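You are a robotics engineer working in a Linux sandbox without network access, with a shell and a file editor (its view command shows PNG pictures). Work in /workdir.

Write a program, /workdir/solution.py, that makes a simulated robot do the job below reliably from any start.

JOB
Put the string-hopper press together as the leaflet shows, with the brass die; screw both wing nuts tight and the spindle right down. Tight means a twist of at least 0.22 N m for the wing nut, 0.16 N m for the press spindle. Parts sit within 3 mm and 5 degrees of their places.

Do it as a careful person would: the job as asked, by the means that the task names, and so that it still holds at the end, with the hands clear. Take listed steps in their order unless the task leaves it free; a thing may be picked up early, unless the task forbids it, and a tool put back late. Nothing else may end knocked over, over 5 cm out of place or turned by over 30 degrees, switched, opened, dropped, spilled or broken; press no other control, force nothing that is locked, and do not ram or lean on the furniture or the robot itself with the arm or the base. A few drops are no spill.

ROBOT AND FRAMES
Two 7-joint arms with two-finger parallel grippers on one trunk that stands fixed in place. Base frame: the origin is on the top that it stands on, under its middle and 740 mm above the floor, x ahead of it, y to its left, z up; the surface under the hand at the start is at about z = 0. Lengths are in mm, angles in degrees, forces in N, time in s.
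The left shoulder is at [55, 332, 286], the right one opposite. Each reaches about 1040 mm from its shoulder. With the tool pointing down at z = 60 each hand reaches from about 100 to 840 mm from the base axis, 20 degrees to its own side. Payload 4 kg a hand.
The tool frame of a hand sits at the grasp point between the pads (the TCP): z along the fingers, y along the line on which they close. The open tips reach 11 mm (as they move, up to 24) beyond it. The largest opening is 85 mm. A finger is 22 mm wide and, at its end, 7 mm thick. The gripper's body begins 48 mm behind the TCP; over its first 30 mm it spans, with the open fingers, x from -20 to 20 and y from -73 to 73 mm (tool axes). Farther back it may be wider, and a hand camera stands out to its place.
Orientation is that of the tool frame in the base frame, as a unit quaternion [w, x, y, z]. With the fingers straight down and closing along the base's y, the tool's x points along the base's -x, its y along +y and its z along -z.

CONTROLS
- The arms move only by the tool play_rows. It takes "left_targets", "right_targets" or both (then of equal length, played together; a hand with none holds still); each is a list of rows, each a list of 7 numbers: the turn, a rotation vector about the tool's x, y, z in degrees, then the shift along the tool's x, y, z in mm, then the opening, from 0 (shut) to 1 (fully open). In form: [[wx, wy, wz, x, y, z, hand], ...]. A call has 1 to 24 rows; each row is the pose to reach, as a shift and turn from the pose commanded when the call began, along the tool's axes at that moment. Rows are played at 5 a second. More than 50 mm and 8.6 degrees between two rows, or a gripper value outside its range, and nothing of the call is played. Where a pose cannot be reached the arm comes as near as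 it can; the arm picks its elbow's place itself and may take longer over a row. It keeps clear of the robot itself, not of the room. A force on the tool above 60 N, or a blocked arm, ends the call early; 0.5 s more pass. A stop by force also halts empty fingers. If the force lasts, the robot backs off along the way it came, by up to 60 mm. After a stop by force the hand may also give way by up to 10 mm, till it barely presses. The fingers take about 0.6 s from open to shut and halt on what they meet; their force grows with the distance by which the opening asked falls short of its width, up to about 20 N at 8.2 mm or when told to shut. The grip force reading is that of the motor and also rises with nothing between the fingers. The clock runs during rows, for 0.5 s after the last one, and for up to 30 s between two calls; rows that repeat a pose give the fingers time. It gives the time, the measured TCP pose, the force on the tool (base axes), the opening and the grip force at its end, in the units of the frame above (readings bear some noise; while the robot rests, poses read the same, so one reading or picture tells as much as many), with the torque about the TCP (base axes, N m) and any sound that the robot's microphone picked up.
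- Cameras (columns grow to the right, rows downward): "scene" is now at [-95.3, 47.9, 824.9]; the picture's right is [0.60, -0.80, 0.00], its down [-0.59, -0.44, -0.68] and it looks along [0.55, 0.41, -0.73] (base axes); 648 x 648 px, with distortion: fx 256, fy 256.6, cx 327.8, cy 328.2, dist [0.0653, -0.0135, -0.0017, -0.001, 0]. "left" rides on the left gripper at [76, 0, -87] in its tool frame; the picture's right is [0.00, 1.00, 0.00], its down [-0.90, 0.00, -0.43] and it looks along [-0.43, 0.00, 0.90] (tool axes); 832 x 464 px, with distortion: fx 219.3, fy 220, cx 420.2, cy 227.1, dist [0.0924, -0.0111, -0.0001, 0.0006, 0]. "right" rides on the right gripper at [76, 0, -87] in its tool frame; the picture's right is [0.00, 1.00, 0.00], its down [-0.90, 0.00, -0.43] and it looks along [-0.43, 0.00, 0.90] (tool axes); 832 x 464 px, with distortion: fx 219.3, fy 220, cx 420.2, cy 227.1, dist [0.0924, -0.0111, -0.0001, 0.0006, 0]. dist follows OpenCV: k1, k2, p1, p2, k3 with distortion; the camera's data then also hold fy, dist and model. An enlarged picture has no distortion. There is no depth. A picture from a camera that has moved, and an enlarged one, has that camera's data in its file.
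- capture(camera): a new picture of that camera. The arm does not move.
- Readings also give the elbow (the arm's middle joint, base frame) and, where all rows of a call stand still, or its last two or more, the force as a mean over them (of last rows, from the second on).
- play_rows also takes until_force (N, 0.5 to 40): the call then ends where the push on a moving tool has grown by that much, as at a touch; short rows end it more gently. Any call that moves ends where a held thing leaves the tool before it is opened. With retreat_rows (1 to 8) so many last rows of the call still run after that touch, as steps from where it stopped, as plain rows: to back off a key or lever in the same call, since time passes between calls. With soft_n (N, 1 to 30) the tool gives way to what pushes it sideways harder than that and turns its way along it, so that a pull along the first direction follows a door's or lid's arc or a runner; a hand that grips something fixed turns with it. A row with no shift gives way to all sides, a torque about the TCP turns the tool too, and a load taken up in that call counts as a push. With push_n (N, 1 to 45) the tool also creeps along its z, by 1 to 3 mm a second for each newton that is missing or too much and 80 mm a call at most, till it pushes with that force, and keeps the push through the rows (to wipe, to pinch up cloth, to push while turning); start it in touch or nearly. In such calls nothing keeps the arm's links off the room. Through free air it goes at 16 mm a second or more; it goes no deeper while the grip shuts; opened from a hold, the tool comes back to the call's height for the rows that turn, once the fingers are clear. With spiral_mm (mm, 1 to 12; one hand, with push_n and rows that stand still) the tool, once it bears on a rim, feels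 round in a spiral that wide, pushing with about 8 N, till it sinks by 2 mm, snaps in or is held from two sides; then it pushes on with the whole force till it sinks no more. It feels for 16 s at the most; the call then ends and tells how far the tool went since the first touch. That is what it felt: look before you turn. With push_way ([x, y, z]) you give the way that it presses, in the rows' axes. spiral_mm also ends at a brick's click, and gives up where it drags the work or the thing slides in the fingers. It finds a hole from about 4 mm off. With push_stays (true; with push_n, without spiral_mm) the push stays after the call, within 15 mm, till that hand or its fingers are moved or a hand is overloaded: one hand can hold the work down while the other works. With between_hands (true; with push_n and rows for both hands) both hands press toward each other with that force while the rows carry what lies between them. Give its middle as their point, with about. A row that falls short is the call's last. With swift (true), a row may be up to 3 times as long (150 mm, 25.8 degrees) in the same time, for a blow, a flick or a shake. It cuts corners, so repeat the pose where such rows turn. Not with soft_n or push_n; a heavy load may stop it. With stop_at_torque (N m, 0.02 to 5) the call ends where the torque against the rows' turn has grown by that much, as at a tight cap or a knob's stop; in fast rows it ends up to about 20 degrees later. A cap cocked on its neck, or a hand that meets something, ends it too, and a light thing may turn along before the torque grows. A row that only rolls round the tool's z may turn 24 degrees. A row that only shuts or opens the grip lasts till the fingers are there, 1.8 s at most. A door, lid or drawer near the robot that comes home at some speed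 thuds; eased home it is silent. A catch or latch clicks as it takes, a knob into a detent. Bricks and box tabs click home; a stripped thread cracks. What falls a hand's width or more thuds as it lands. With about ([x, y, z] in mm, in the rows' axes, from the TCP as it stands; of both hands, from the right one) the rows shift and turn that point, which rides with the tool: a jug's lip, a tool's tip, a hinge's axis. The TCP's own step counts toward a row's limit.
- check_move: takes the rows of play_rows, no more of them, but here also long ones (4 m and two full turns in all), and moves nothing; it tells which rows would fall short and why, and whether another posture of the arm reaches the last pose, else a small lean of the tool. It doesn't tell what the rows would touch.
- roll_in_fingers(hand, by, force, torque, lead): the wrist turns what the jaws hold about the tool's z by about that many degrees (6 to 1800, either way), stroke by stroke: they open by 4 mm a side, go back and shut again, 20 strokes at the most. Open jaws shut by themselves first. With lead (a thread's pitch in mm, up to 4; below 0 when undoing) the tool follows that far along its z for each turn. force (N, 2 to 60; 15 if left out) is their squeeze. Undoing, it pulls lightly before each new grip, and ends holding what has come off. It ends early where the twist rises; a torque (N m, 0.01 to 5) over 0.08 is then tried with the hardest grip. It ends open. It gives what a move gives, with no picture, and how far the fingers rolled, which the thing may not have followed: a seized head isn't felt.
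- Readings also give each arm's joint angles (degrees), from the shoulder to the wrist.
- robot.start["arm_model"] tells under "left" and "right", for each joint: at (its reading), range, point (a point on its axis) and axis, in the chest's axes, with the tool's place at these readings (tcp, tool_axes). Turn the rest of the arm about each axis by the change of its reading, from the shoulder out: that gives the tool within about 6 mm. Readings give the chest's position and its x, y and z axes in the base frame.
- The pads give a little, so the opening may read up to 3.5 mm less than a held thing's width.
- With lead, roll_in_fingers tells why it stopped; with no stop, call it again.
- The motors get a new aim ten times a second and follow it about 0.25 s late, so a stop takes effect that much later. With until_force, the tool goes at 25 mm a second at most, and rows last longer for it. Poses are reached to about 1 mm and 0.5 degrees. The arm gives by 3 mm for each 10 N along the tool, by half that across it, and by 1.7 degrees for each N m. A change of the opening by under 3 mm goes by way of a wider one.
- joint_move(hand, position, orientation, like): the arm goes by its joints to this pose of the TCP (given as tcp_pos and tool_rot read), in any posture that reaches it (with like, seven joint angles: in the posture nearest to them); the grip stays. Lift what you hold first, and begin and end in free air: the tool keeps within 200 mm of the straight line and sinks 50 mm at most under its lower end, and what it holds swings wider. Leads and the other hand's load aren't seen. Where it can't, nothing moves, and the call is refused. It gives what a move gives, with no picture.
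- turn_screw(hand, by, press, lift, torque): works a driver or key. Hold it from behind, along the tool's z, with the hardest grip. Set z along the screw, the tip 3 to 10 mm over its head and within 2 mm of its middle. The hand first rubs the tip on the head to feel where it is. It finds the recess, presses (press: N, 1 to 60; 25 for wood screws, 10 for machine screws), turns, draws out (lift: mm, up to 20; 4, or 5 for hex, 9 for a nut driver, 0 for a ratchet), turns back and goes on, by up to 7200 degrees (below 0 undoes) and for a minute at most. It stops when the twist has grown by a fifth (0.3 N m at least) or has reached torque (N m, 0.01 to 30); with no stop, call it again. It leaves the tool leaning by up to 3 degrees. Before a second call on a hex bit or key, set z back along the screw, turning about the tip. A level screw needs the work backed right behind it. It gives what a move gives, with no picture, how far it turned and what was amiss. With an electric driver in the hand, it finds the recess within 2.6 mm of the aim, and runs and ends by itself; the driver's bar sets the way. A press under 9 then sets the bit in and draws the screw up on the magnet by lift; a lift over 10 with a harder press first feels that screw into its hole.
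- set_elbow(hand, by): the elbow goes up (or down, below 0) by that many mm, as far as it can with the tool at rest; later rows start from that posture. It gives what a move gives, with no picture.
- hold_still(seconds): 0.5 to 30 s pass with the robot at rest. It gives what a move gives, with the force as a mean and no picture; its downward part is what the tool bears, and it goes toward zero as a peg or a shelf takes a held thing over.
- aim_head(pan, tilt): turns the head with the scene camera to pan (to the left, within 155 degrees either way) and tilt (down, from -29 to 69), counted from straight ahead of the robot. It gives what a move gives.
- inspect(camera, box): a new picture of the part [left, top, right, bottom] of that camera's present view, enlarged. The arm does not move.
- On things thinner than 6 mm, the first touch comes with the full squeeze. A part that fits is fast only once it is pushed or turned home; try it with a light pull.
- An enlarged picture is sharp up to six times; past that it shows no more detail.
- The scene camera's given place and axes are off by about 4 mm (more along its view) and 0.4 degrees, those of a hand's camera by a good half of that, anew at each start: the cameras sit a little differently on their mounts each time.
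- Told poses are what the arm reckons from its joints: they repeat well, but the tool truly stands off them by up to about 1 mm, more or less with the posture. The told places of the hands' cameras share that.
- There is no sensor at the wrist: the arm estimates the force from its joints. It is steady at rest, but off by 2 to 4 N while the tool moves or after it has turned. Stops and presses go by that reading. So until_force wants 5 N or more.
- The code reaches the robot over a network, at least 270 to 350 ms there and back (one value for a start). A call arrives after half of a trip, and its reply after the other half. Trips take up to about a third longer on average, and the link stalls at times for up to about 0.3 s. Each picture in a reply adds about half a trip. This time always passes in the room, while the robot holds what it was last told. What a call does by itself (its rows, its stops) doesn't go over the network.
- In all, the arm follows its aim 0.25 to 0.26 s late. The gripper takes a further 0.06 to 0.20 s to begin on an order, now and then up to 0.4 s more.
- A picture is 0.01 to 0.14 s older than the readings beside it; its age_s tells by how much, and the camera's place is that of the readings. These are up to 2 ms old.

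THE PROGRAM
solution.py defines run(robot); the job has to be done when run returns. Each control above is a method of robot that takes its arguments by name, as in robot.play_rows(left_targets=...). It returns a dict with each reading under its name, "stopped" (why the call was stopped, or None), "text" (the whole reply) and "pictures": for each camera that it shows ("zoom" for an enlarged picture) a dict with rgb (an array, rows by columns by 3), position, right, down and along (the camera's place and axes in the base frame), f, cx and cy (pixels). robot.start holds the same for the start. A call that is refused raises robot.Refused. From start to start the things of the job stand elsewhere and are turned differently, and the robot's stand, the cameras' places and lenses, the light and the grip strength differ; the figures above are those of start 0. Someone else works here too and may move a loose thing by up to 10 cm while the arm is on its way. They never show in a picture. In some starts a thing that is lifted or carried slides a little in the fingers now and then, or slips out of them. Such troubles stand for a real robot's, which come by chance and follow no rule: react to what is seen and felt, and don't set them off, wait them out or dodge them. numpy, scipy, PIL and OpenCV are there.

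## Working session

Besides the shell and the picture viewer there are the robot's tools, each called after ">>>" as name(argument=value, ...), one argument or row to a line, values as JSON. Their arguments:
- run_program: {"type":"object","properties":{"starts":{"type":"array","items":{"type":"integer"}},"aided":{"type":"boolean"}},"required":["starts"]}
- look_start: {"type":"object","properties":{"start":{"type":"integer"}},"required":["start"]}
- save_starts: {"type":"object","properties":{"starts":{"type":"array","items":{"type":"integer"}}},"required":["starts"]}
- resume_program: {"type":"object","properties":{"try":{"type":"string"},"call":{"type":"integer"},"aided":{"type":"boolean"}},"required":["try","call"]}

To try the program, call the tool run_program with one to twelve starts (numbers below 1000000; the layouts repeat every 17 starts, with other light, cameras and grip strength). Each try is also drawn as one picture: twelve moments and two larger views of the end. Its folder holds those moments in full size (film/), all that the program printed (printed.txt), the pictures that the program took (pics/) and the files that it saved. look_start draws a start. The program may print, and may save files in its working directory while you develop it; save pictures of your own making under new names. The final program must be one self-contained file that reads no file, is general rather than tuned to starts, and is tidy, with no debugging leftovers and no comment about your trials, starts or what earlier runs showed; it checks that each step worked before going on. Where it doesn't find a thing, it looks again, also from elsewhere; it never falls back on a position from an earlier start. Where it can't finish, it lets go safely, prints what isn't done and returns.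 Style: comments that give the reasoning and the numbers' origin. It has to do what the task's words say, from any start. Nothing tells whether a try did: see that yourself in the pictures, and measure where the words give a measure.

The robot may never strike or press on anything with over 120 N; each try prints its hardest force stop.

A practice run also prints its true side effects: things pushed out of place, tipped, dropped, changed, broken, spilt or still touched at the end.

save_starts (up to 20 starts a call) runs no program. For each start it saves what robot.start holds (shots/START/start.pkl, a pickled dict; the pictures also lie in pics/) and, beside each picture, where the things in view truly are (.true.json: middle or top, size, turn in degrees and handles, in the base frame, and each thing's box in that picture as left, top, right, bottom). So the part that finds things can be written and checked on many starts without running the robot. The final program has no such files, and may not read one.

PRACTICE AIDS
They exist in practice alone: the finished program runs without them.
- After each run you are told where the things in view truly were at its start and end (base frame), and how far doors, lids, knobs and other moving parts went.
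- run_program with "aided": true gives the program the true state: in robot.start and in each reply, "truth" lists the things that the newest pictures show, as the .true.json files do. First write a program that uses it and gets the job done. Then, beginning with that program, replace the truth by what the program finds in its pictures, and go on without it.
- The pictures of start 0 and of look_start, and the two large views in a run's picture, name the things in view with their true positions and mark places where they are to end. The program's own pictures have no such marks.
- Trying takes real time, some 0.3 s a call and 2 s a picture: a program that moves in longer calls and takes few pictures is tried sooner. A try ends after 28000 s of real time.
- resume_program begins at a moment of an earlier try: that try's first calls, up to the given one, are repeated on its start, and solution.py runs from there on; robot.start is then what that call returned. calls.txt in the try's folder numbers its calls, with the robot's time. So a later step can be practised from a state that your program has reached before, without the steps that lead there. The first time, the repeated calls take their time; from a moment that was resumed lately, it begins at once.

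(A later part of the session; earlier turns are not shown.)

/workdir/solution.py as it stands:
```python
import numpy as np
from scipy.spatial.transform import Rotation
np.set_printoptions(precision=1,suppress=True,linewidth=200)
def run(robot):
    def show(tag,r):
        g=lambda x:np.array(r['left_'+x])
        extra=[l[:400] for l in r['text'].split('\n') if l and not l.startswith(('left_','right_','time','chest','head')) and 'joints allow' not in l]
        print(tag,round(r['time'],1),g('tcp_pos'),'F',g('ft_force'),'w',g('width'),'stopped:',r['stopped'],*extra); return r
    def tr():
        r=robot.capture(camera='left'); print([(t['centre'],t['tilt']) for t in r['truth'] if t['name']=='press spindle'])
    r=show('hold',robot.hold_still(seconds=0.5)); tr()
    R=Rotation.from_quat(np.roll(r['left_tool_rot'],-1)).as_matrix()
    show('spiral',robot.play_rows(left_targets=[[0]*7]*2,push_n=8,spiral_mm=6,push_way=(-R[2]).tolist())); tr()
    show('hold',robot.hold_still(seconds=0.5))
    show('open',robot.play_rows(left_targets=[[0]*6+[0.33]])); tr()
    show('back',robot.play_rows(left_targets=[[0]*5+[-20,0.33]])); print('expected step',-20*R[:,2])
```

```bash
cd /workdir; wc -l src/*.py; cat mk.sh; cat src/k_job.py
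```

```text
   77 src/a_geometry.py
  183 src/b_solids.py
   74 src/c_parts.py
   97 src/d_views.py
  176 src/e_finding.py
  177 src/f_arm.py
   43 src/g_camera.py
  111 src/h_things.py
  127 src/i_room.py
  140 src/j_plan.py
  379 src/k_job.py
 1584 total
#!/bin/bash
# usage: mk.sh [until] [try call]
cd /workdir; cat src/*.py dev/harness.py > solution.py
echo "UNTIL=${1:-0}" >> solution.py
if [ -n "$2" ]; then echo "RESUME=('$2',$3)" >> solution.py; else echo "RESUME=None" >> solution.py; fi
python3 -c "import solution" && python3 -m pyflakes solution.py 2>/dev/null | head
# ---------------------------------------------------------------------------------------------
# The job.
# ---------------------------------------------------------------------------------------------

SAFE_HEIGHT = 360.0  # of the TCP: as high as the hands start, and well above the leaflets
PARK_HEIGHT = 420.0
TOUCH = 6.0  # N; the force reading is off by up to 4
# N m. The torque reading drifts by up to 0.3 as the wrist turns, so less can't be felt, and that
# much comes on top of the 0.22 that the job asks. From about 1 on, the whole press would turn.
SNUG, TIGHT = 0.3, 0.6


def stand_in_scene(robot):
    """Roughly where the head's camera sees the stand."""
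    picture = robot.start["pictures"]["scene"]
    for pan in (45, -45, 0, 90, -90, None):
        poses, scores = guesses(STAND, np.eye(4), View(picture, told_camera(picture)), (0, 0), 1000)
        if len(scores) and scores[0] > 0.44:  # its pictures on the leaflet get up to 0.4
            return poses[0]
        if pan is not None:
            robot.aim_head(pan=pan, tilt=50)
            picture = robot.capture(camera="scene")["pictures"]["scene"]
    raise Trouble("the stand is nowhere to be seen")


class Job:
    def __init__(self, robot, things):
        self.robot, self.things, self.stand = robot, things, things[0]
        self.stand.pose = stand_in_scene(robot)
        self.arms = sorted((Arm(robot, side) for side in ("left", "right")),
                           key=lambda arm: length(arm.shoulder - place_of(self.stand.pose)))
        self.cameras = {arm: HandCamera(arm) for arm in self.arms}
        self.room = Room(things, [arm.shoulder for arm in self.arms])
        self.planner = Planner(self.arms, self.room)
        self.arm = self.arms[0]  # one arm works at a time, if it can the one nearer to the stand
        self.held = self.grasp = self.picked_at = None

    @property
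    def camera(self):
        return self.cameras[self.arm]

    def park(self, arm):
        """The far arm is out of the way straight ahead; the near one has to turn to its outer side."""
        aside = 80 * np.sign(arm.shoulder[1]) if arm is self.arms[0] else 0
        arm.cross_over(arm.over(arm.shoulder + apply(turn(z=aside), X), PARK_HEIGHT))
        arm.parked = True

    def change_to(self, arm):
        if arm is not self.arm:
            self.fly(self.arm.over(place_of(self.arm.pose), SAFE_HEIGHT))
            self.park(self.arm)
            self.arm, arm.parked = arm, False
            for pose in self.viewpoints(self.stand, 150, SAFE_HEIGHT, 180):
                arm.cross_over(pose)
                self.camera.measure_mount()
                if self.camera.measured:
                    break

    # Looking.

    def viewpoints(self, thing, radius, height, first=45):
        middle = place_of(thing.pose)
        angles = heading(middle - self.arm.shoulder) + first + np.arange(0, 360, 90)
        return [self.arm.over(middle + apply(turn(z=angle), radius * X), height) for angle in angles]

    def survey(self):
        """Gets the other arm out of the way and looks at the table from all round the stand."""
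        self.park(self.arms[1])
        points = []
        for pose in self.viewpoints(self.stand, 230, SAFE_HEIGHT):
            views = []
            for aside in (shift(y=50), shift(-50), shift()):
                self.arm.cross_over(pose @ aside)
                if not views:
                    self.camera.measure_mount()
                views.append(self.camera.wide())
            points.append(edge_points(views[2], views[:2]))
            for thing in self.things:
                if not thing.found:
                    self.scan(thing, views[2])
        self.room.add_clutter(np.vstack(points))

    def recognise(self, thing, point, expected=()):
        """Whether an enlarged picture shows the thing near the point, in one of the expected
        poses or at rest; if so, its pose is noted."""
        shape, others = self.room.shape_and_others(thing)
        view = self.camera.close_up(point, length(shape.points - coloured_middle(shape)).max() + 15)

        def credited(fit, bonus):  # what is expected or usual needs a little less to be believed
            return fit._replace(proof=bonus * fit.proof)

        fits = [credited(fit, 1.3) for pose in expected
                if (fit := fitted(shape, pose, view, [1.5, 1.5, 2, 1, 1, 5], others)).seen > 0.2]
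        near_plate = thing is not self.stand and length((point - place_of(self.stand.pose))[:2]) < 130
        for level, rest in itertools.product((0, PLATE_TOP) if near_plate else (0,), thing.rests):
            fits += [credited(fit, 1.35 if rest is thing.rests[0] else 1.15)
                     for fit in sightings(shape, shift(z=level) @ rest, view, point, others) if fit.seen > 0.6]
        twins = [apply(pose, shape.middle) for other, pose in others if other is shape]
        fits = [fit for fit in fits if all(length(apply(fit.pose, shape.middle) - twin) > 15 for twin in twins)]
        if not fits:
            return False
        best = max(fits, key=lambda fit: fit.proof)
        for _ in range(2):
            if best.match < thing.least_match + 0.1:  # it may lean on something
                leaning = fitted(shape, best.pose, view, [2, 2, 2, 10, 10, 8], others)
                if leaning.match > best.match + 0.05 and abs(shape.foot(leaning.pose) - shape.foot(best.pose)) < 5:
                    best = leaning
        if best.match > thing.least_match:
            self.room.place(thing, best.pose)
        return best.match > thing.least_match

    def scan(self, thing, view):
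        """Whether one of the likeliest patches of colour in the view turns out to be the thing."""
        middle, (shape, others) = place_of(self.stand.pose), self.room.shape_and_others(thing)
        rests = thing.rests[:1 if thing.pose is None else 2]
        poses, scores = map(np.concatenate, zip(
            *(guesses(shape, rest, view, middle, 500, others) for rest in rests)))
        poses = poses[np.argsort(-scores)[:np.sum(scores > 0.3)]]
        return any(self.recognise(thing, apply(poses[i], coloured_middle(shape))) for i in
                   itertools.islice(distinct(shape, poses, shape.radius), 3 if thing.pose is None else 5))

    def look_at(self, thing):
        """Whether the thing is about where it is taken to be, or has dropped from there into place."""
        self.arm.settle()
        poses, seat = [thing.pose], self.stand.pose @ thing.seat
        if thing is not self.stand and length((place_of(thing.pose) - place_of(seat))[:2]) < 25:
            poses += [seat @ shift(z=height) @ turned for height in sorted({0, thing.loose})
                      for turned in HEADINGS[:12 if thing.pitch else 1]]
        thing.found = self.recognise(thing, apply(poses[-1], coloured_middle(thing.shape)), poses)
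        return thing.found

    def search(self, thing):
        """Looks for a thing from here, from round its last place, then from round the stand."""
        near = [] if thing.pose is None else [None, *self.viewpoints(thing, 130, 250 + thing.pose[2, 3] / 2, 180)]
        for pose in (*near, *self.viewpoints(self.stand, 280, 300, 0),
                     *self.viewpoints(self.stand, 200, SAFE_HEIGHT)):
            if pose is not None:
                self.fly(pose)
                self.arm.grip(0 if self.held else FULLY_OPEN)
            if (near and self.look_at(thing)) or self.scan(thing, self.camera.wide()):
                return
        raise Lost(f"the {thing.name} is nowhere to be seen")

    def measure_stand(self, point, radius):
        """Puts the stand's pose right, most exactly at this point of it, by a look at so many mm
        round that point."""
        shape, others = self.room.shape_and_others(self.stand)
        if self.held:
            others.append((self.held.shape, self.arm.pose @ inverse(self.grasp.pose)))
        middle = apply(self.stand.pose, point)
        # It stands upright, but seems to lean by as much as the camera's told axes are off.
        fit = refitted(shape, self.stand.pose, self.camera.close_up(middle, radius),
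                       [0.8, 0.8, 0.5, 0.3, 0.3, 0.4], [4, 4, 0.5, 0.3, 0.3, 3], others, shift(*middle))
        if fit.match < self.stand.least_match:
            self.stand.found = False
            raise Trouble("the stand is not where it was")
        self.room.place(self.stand, shift(*apply(fit.pose, point)) @ turn(z=heading(fit.pose[:, 0]))
                        @ shift(*-point))

    def measure_grasp(self):
        """Finds how the held part sits between the fingers, where it may have slid and swung."""
        shape, pose = self.held.shape, self.arm.pose @ inverse(self.grasp.pose)
        view = self.camera.close_up(apply(pose, shape.points), 5)
        pads = self.arm.pose @ shift(z=tips_ahead(self.grasp.width) - 7)
        fit = refitted(shape, pose, view, [0.4, 0.3, 0.4, 0.7, 1, 0.7], [3, 0.5, 3, 2, 10, 2], frame=pads)
        if fit.match < self.held.least_match - 0.1:
            raise Trouble("it has shifted in the fingers")
        self.grasp = self.grasp._replace(pose=inverse(fit.pose) @ self.arm.pose)

    def height_on_press(self, part):
        """How far above its seat the part stands; infinite if it is beside it or askew."""
        pose = inverse(self.stand.pose @ part.seat) @ part.pose
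        in_line = length(pose[:2, 3]) < 3 and angle_between(pose[:3, 2], Z) < 5 and pose[2, 3] > -4
        return pose[2, 3] if in_line else np.inf

    # Handling.

    def fly(self, goal):
        """Takes the hand through the air; what it holds is carried low, in case it slips."""
        bodies = [(np.eye(4), hand_room(self.arm.width))]
        if self.held:
            points = self.held.shape.points
            bodies.append((inverse(self.grasp.pose), np.array([[points.min(0), points.max(0)]])))
        for floor in (35 if self.held else 100, 160, 280):
            way = self.planner.way(self.arm, goal, bodies, self.held, floor)
            if self.arm.can_follow(way):
                return self.arm.go(way, mm=30 if self.held else 40)
        raise Trouble("the arm finds no way there")

    def pick(self, part, grasp, pose):
        self.fly(pose @ shift(z=-HOVER))
        for back, how in ((NEAR, {"mm": 20}), (0, {"mm": 5, "until_force": 2 * TOUCH})):
            same = self.look_at(part) and [new for new in part.pose @ part.symmetries @ grasp.pose
                                           if within(new, pose, 8, 7.6)]
            if not same:
                raise Trouble("it is not where it was")
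            pose = same[0]
            self.arm.go([pose @ shift(z=-back - NEAR), pose @ shift(z=-back)],
                        opening=grasp.width + FINGER_PLAY, **how)
        self.arm.grip(0)
        self.held, self.grasp = part, grasp._replace(pose=inverse(part.pose) @ self.arm.pose)
        part.found, self.picked_at = False, pose
        if not self.still_holding():
            self.let_go()
            raise Trouble("the fingers did not close on it")

    def still_holding(self):
        return abs(self.arm.width - self.grasp.width) < 3

    def let_go(self):
        self.held.pose, self.held = self.arm.pose @ inverse(self.grasp.pose), None
        self.arm.grip(self.grasp.width + FINGER_PLAY)
        self.arm.go([self.arm.pose @ shift(z=-NEAR)], mm=15)

    def lower(self, pose):
        """Goes down toward the pose until the held part touches."""
        stopped = self.arm.move([pose], mm=2.5, until_force=TOUCH)
        if not self.still_holding():
            raise Trouble(stopped or "it slipped out")

    def put(self, part):
        """Takes the held part to the press, or to the table if this grasp doesn't get it there."""
        move = self.planner.next_move(part, (self.arm, self.grasp))
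        if move.to_press:
            self.insert(part, inverse(self.stand.pose) @ move.goal @ inverse(self.grasp.pose))
        else:
            self.set_down(move.goal)

    def set_down(self, pose):
        self.fly(shift(z=20) @ pose)
        self.lower(shift(z=-6) @ pose)
        self.let_go()

    def insert(self, part, goal):
        """Leads the held part to the goal, a pose in the stand's frame."""
        def tool_at(height):
            return self.stand.pose @ shift(z=height - part.led_to) @ goal @ self.grasp.pose

        # The part and its place are seen from the same pose, so that errors of the camera cancel.
        self.fly(tool_at(part.entry + 25))
        self.arm.settle()
        self.measure_grasp()
        self.measure_stand(apply(part.seat, part.entry * Z), part.shape.radius + 25)
        self.arm.go_exactly(tool_at(part.entry + 4))
        self.lower(tool_at(part.led_to if part.led_to > part.loose else part.led_to - 4))
        if self.arm.pose[2, 3] > tool_at(part.led_to + 3)[2, 3]:
            raise Trouble("it met something on its way in")
        if part.shape is NUT:
            self.start_thread(part)
        self.let_go()

    # Screwing.

    def stroke(self, part, angle, torque=SNUG, degrees=8):
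        """Turns what the fingers hold clockwise and follows its thread down. Returns how far,
        and whether the torque was reached."""
        start, axis = self.arm.pose, place_of(self.stand.pose @ part.seat)
        poses = [turned_about(axis, shift(z=-part.pitch * a / 360) @ turn(z=-a), start)
                 for a in np.linspace(0, angle, 2 + int(angle / degrees))[1:]]
        stopped = self.arm.move(poses, degrees=degrees, stop_at_torque=torque)
        if stopped and "torque" not in stopped:
            raise Trouble(stopped)
        return (heading(start[:, 0]) - heading(self.arm.pose[:, 0]) + 90) % 360 - 90, bool(stopped)

    def start_thread(self, nut):
        """Gives the held nut half a turn and tries with a light pull whether it has caught."""
        self.stroke(nut, 180)
        if not self.arm.move([shift(z=6) @ self.arm.pose], mm=1, until_force=TOUCH):
            raise Trouble("its thread did not catch")

    def screw_down(self, part):
        """Turns a part that stands on its thread, half a turn to each new grip, until it is tight."""
        grasp, opening, clear = part.grasps[0], 54.0, shift(z=24)  # free of wings and of the handle

        def tool_at(height, angle):
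            return self.planner.stroke_start(self.arm, part, height) @ turn(z=-angle) @ grasp.pose

        def measured_height():
            self.arm.settle()
            self.measure_stand(apply(part.seat, part.entry * Z), 70)
            if not self.look_at(part) or self.height_on_press(part) > part.loose + 3:
                raise Trouble("it does not stand on its thread")
            return self.height_on_press(part)

        at, snug = 180, False
        self.change_to(self.planner.screwing_arm(part))
        self.fly(shift(z=NEAR) @ tool_at(part.loose, at))
        self.arm.grip(opening)
        height = measured_height()
        angle = heading(tool_at(0, 0)[:, 0]) - heading(part.pose[:, 0])
        for _ in range(int(2 * part.loose / part.pitch) + 8):
            back = 45 if snug else 12
            angle = (angle + back) % 180 - back  # the part is the same after half a turn
            self.arm.go([*(clear @ tool_at(height, a) for a in np.linspace(at, angle, 3)),
                         tool_at(height, angle)], mm=15, degrees=12)
            self.arm.grip(0)
            if self.arm.width < grasp.width - 3:
                raise Trouble("the fingers did not close on it")
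            # The fresh grip after a stroke that ended snug tries, slowly, for the full torque.
            turned, stopped = (self.stroke(part, 68, TIGHT, 3) if snug
                               else self.stroke(part, max(180 - angle, 30)))
            at = angle = angle + turned
            height = max(0, height - part.pitch * turned / 360)
            self.arm.grip(opening)
            if snug and stopped:
                break
            snug = stopped
        else:
            raise Trouble("it does not get tight")
        self.arm.go([shift(z=NEAR) @ self.arm.pose], mm=15)
        part.pose = self.stand.pose @ part.seat
        if measured_height() > 2.5:
            raise Lost(f"the {part.name} is stuck before it is down")

    # The whole.

    def mount(self, part):
        """Does, again and again, what is next for the part as things stand, until it is in place."""
        misses = 0
        for _ in range(16):
            try:
                for thing in (self.stand, part):
                    if not thing.found and thing is not self.held:
                        self.search(thing)
                if not self.held and self.height_on_press(part) < part.loose + 2.5:
                    if part.pitch:
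                        self.screw_down(part)
                    part.mounted, part.seat = True, inverse(self.stand.pose) @ part.pose
                    return
                if not self.held:
                    move = self.planner.next_move(part)
                    if move.arm.parked:
                        self.change_to(move.arm)
                        continue
                    self.pick(part, move.grasp, move.start)
                    misses = 0
                if misses < 3:
                    self.put(part)
                else:
                    self.set_down(self.picked_at)
            except Trouble as trouble:
                print(f"{part.name}: {trouble}; trying again")
                misses, part.found = misses + 1, False
                self.recover()
        raise Lost(f"the {part.name} would not go into its place")

    def recover(self):
        """Takes note of a part that has fallen, and gets the hand off whatever it has met."""
        self.arm.settle()
        if self.held and not self.still_holding():
            x, y, _ = place_of(self.arm.pose)
            self.held.pose, self.held = shift(x, y) @ self.held.rests[0], None
        if not self.held and self.arm.opening == 0:
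            self.arm.grip(self.arm.width + FINGER_PLAY)
        self.arm.move([shift(z=15) @ self.arm.pose if self.held else self.arm.pose @ shift(z=-30)], mm=10)

    def finish(self):
        """Leaves nothing in the hand, and the hand clear of everything."""
        if self.held:
            self.set_down(self.picked_at)
        self.fly(self.arm.over(place_of(self.arm.pose), SAFE_HEIGHT))


def run(robot):
    things, job = things_in_order(), None
    try:
        job = Job(robot, things)
        job.survey()
        for part in things[1:]:
            job.mount(part)
    except (Trouble, Lost, robot.Refused) as reason:
        print(f"Stopped: {reason}")
    try:
        if job:
            job.finish()
    except (Trouble, robot.Refused) as reason:
        print(f"The hand could not be taken clear: {reason}")
    undone = [part.name for part in things[1:] if not part.mounted]
    print("Not done: " + ", ".join(undone) if undone else "The press is put together and tight.")
```

```bash
cd /workdir; cat src/f_arm.py src/g_camera.py
```

```text
# ---------------------------------------------------------------------------------------------
# One arm: what it can reach, and its moves.
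# ---------------------------------------------------------------------------------------------

UPPER_ARM, FOREARM, WRIST_TO_TCP = 420.8, 314.3, 310.0  # from the joints in the arm model
FULLY_OPEN = 85.0
ROWS_A_CALL = 24


class Trouble(Exception):
    """A step did not go as it should; the text says how."""


class Lost(Exception):
    """The job can't be finished; the text says why."""


def stepped(start, poses, mm, degrees):
    """The way from start through the poses, cut into steps no longer than mm and degrees."""
    steps = []
    for a, b in zip([start, *poses], poses):
        way, rotation = place_of(inverse(a) @ b), turn_of(inverse(a) @ b)
        count = max(1, int(np.ceil(max(length(way) / mm, length(rotation) / degrees) - 0.02)))
        steps += [a @ shift(*way * share) @ turn(*rotation * share)
                  for share in np.arange(1, count + 1) / count]
    return steps


def as_rows(start, poses, opening):
    rows = [np.zeros(7)]
    for move in inverse(start) @ np.array(poses):
        rotation = turn_of(move)
        if length(rotation - rows[-1][:3]) > 180:  # past half a turn, go on round the same way
            rotation -= 360 * unit(rotation)
        rows.append(np.hstack([rotation, place_of(move), np.clip(opening / FULLY_OPEN, 0, 1)]))
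    return np.array(rows[1:]).tolist()


class Arm:
    def __init__(self, robot, side):
        self.robot, self.side = robot, side
        joints = np.array(robot.start["arm_model"][side]["point"]) + robot.start["chest position"]
        self.shoulder = np.array([*joints[0, :2], joints[1, 2]])
        self.note(robot.start)
        self.aim = self.pose  # rows count from the commanded pose, off which a grip may pull the tool
        self.opening, self.parked, self.refused = FULLY_OPEN, False, []

    def note(self, reply):
        def reading(name):
            return np.array(reply[f"{self.side}_{name}"], float)

        self.pose = shift(*reading("tcp_pos"))
        self.pose[:3, :3] = Rotation.from_quat(np.roll(reading("tool_rot"), -1)).as_matrix()
        self.width, self.elbow = float(reading("width")), reading("elbow")
        self.joints = reading("joint angles")
        self.joints[::2] *= 1 if self.side == "left" else -1  # the right arm counts these backwards

    def postures(self, poses):
        """For each pose, with the elbow straight up: the arm's heading, the bends of shoulder and
        elbow, and the wrist's roll, bend and roll."""
        wrist = place_of(poses) - WRIST_TO_TCP * poses[..., :3, 2] - self.shoulder
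        span, bearing = length(wrist), np.arctan2(wrist[..., 1], wrist[..., 0])
        elbow = np.arccos(np.clip((span ** 2 - UPPER_ARM ** 2 - FOREARM ** 2)
                                  / (2 * UPPER_ARM * FOREARM), -1, 1))
        shoulder = np.arccos(wrist[..., 2] / span) - np.arctan2(
            FOREARM * np.sin(elbow), UPPER_ARM + FOREARM * np.cos(elbow))
        out = np.stack([np.cos(bearing), np.sin(bearing), 0 * bearing], -1)
        slope = (shoulder + elbow)[..., None]
        forearm = np.stack([out * np.cos(slope) - Z * np.sin(slope), np.cross(Z, out),
                            out * np.sin(slope) + Z * np.cos(slope)], -2)
        m = forearm @ poses[..., :3, :3]
        bent = np.where(m[..., 0, 2] < -0.5 * np.abs(m[..., 1, 2]), -1, 1)  # rather than roll > 115
        return np.degrees(np.stack([
            bearing, shoulder, elbow, np.arctan2(bent * m[..., 1, 2], bent * m[..., 0, 2]),
            bent * np.arccos(np.clip(m[..., 2, 2], -1, 1)),
            np.arctan2(-bent * m[..., 2, 1], bent * m[..., 2, 0])], -1))

    def pose_in(self, posture):
        bearing, shoulder, elbow, roll, bend, tool_roll = posture
        return (shift(*self.shoulder) @ turn(z=bearing) @ turn(y=shoulder) @ shift(z=UPPER_ARM)
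                @ turn(y=elbow) @ shift(z=FOREARM) @ turn(z=roll) @ turn(y=bend)
                @ turn(z=tool_roll + 180) @ shift(z=WRIST_TO_TCP))

    def strain(self, poses):
        """0 for a pose that comes easy, a few units near a joint's end, infinite out of reach."""
        angles = self.postures(poses)
        # Some degrees inside the joints' ranges. The last roll gets all the way round, since the
        # arm swings its elbow aside when that joint nears its end.
        spare = np.minimum(angles - [-150, -60, 14, -160, -60, -185],
                           [150, 115, 142, 160, 112, 185] - angles)
        near_ends = np.sum(np.clip(1 - spare / [20, 20, 10, 30, 15, 150], 0, 1) ** 2, -1)
        straight_wrist = np.clip(1 - angles[..., 4] / 25, 0, 1)  # where its two rolls race
        return np.where(spare.min(-1) < 0, np.inf, near_ends + 2 * straight_wrist)

    def over(self, point, height):
        """An easy upright pose, as nearly over the point as the arm gets at that height."""
        out = np.asarray(point)[:2] - self.shoulder[:2]
        return (shift(*self.shoulder[:2], height) @ turn(z=np.clip(heading(out), -90, 90))
                @ shift(np.clip(length(out), 260, 560)) @ turn(x=180))

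    def between(self, start, goal):
        """Poses from start to goal with each joint turning evenly, so that none meets its end."""
        a, b = self.postures(np.array([start, goal]))
        if abs(a[5]) > 120:
            a[5] = self.joints[6] + wrapped(a[5] - self.joints[6])
        poses = np.array([self.pose_in(a + (b - a) * share) for share in np.linspace(0, 1, 9)])
        moves = inverse(poses[:-1]) @ poses[1:]
        count = int(8 * max(length(place_of(moves)).max() / 30, length(turn_of(moves)).max() / 7.5))
        return np.array([self.pose_in(a + (b - a) * s) for s in np.linspace(0, 1, count + 2)])

    def can_follow(self, poses):
        """Asks the robot whether it would get through these poses from where it is."""
        some = [poses[int(i)] for i in np.linspace(0, len(poses) - 1, min(len(poses), ROWS_A_CALL))]
        rows = as_rows(self.aim, some, self.opening)
        return "fall short" not in self.robot.check_move(**{self.side + "_targets": rows})["text"]

    def refuses(self, pose):
        """Whether the robot has said, now or before, that this arm can't come down to the pose.
        It is not asked about a parked arm, in whose way the other may just be."""
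        if any(within(known, pose, 10, 5) for known in self.refused):
            return True
        above = shift(z=max(0, 150 - pose[2, 3])) @ pose
        if self.parked or self.can_follow([*self.between(self.pose, above), pose]):
            return False
        self.refused.append(pose)
        return True

    def move(self, poses, mm=40.0, degrees=8.0, opening=None, **stops):
        """Goes through the poses at so many mm and degrees a row; returns why it stopped, if so."""
        self.opening = self.opening if opening is None else opening
        steps = stepped(self.aim, poses, mm, degrees)
        for some in np.array_split(steps, -(-len(steps) // ROWS_A_CALL)):
            rows = as_rows(self.aim, some, self.opening)
            reply = self.robot.play_rows(**{self.side + "_targets": rows}, **stops)
            self.note(reply)
            self.aim = self.pose if reply["stopped"] else some[-1]
            if reply["stopped"]:
                return reply["stopped"]
        return None

    def go(self, poses, **how):
        """A move that has to get to its end, in free air."""
        stopped = self.move(poses, **how)
        self.aim = self.pose
        if stopped or not within(poses[-1], self.pose, 5, 3):
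            raise Trouble(stopped or "the arm fell short of its pose")

    def cross_over(self, goal):
        """Goes from one pose above everything to another, and opens the hand fully."""
        self.raise_elbow()
        self.go(self.between(self.pose, goal), opening=FULLY_OPEN)
        self.settle()

    def raise_elbow(self):
        """The elbow drifts aside over many moves, where it costs reach and comes near the room."""
        top = self.shoulder[2] + UPPER_ARM * np.cos(np.radians(self.postures(self.pose)[1]))
        if top - self.elbow[2] > 40:
            self.note(self.robot.set_elbow(hand=self.side, by=float(top - self.elbow[2])))

    def grip(self, opening):
        self.move([self.aim], opening=opening)  # such a row lasts till the fingers are there

    def settle(self):
        self.note(self.robot.hold_still(seconds=0.5))

    def feel_down(self):
        """Presses the held part down lightly and feels round with it for its opening."""
        self.move([self.aim] * 2, push_n=8, spiral_mm=6, push_way=(-self.aim[2, :3]).tolist())

    def go_exactly(self, pose):
        """The joints stick by up to a millimetre; a move by what is missing takes most of it up."""
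        for _ in range(3):
            self.go([pose, pose, pose], mm=15)
            if length((place_of(pose) - place_of(self.pose))[:2]) < 0.35:
                break


class HandCamera:
    """The camera on an arm. Its told place on the gripper is some mm off, so it is measured
    first against the pads, which have to be fully open for that."""

    def __init__(self, arm):
        self.arm, self.robot = arm, arm.robot
        picture = self.robot.start["pictures"][arm.side]
        self.lens, self.distortion = lens_of(picture), np.array(picture.get("dist", [0.0] * 5), float)
        self.size = np.array(picture["rgb"].shape[1::-1])
        self.told_mount = self.mount = inverse(arm.pose) @ told_camera(picture)
        self.measured = False

    def measure_mount(self):
        if not self.measured:
            view = View(self.enlarged(apply(self.arm.pose, OPEN_PADS.points)), self.mount)
            pads = fitted(OPEN_PADS, np.eye(4), view, [3, 3, 4, 0.2, 0.2, 0.2])
            if pads.match > 0.6:
                self.mount, self.measured = inverse(pads.pose) @ self.mount, True

    def enlarged(self, points):
        seen = apply(inverse(self.arm.pose @ self.mount), points)
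        slopes = np.clip(seen / np.maximum(seen[:, 2:], 1), [-1.8, -1.1, 1], [1.8, 1.1, 1])
        pixels = cv2.projectPoints(slopes, np.zeros(3), np.zeros(3), self.lens, self.distortion)[0]
        low = np.clip(pixels.min((0, 1)) - 8, 0, self.size - 40)
        high = np.clip(pixels.max((0, 1)) + 8, low + 40, self.size)
        box = [int(edge) for edge in (*low, *high)]
        return self.robot.inspect(camera=self.arm.side, box=box)["pictures"]["zoom"]

    def view_of(self, picture):
        # The picture tells its axes more finely than the arm's reading does.
        tool = told_camera(picture) @ inverse(self.told_mount)
        tool[:3, 3] = place_of(self.arm.pose)
        return View(picture, tool @ self.mount, apply(tool, corners_of(hand_boxes(self.arm.width)[:10])))

    def wide(self):
        return self.view_of(self.robot.capture(camera=self.arm.side)["pictures"][self.arm.side])

    def close_up(self, points, margin):
        """An enlarged view of the points and of so many mm round them."""
        around = np.reshape(points, (-1, 1, 3)) + margin * ALL_WAYS[:20]
        return self.view_of(self.enlarged(np.vstack(around)))
```

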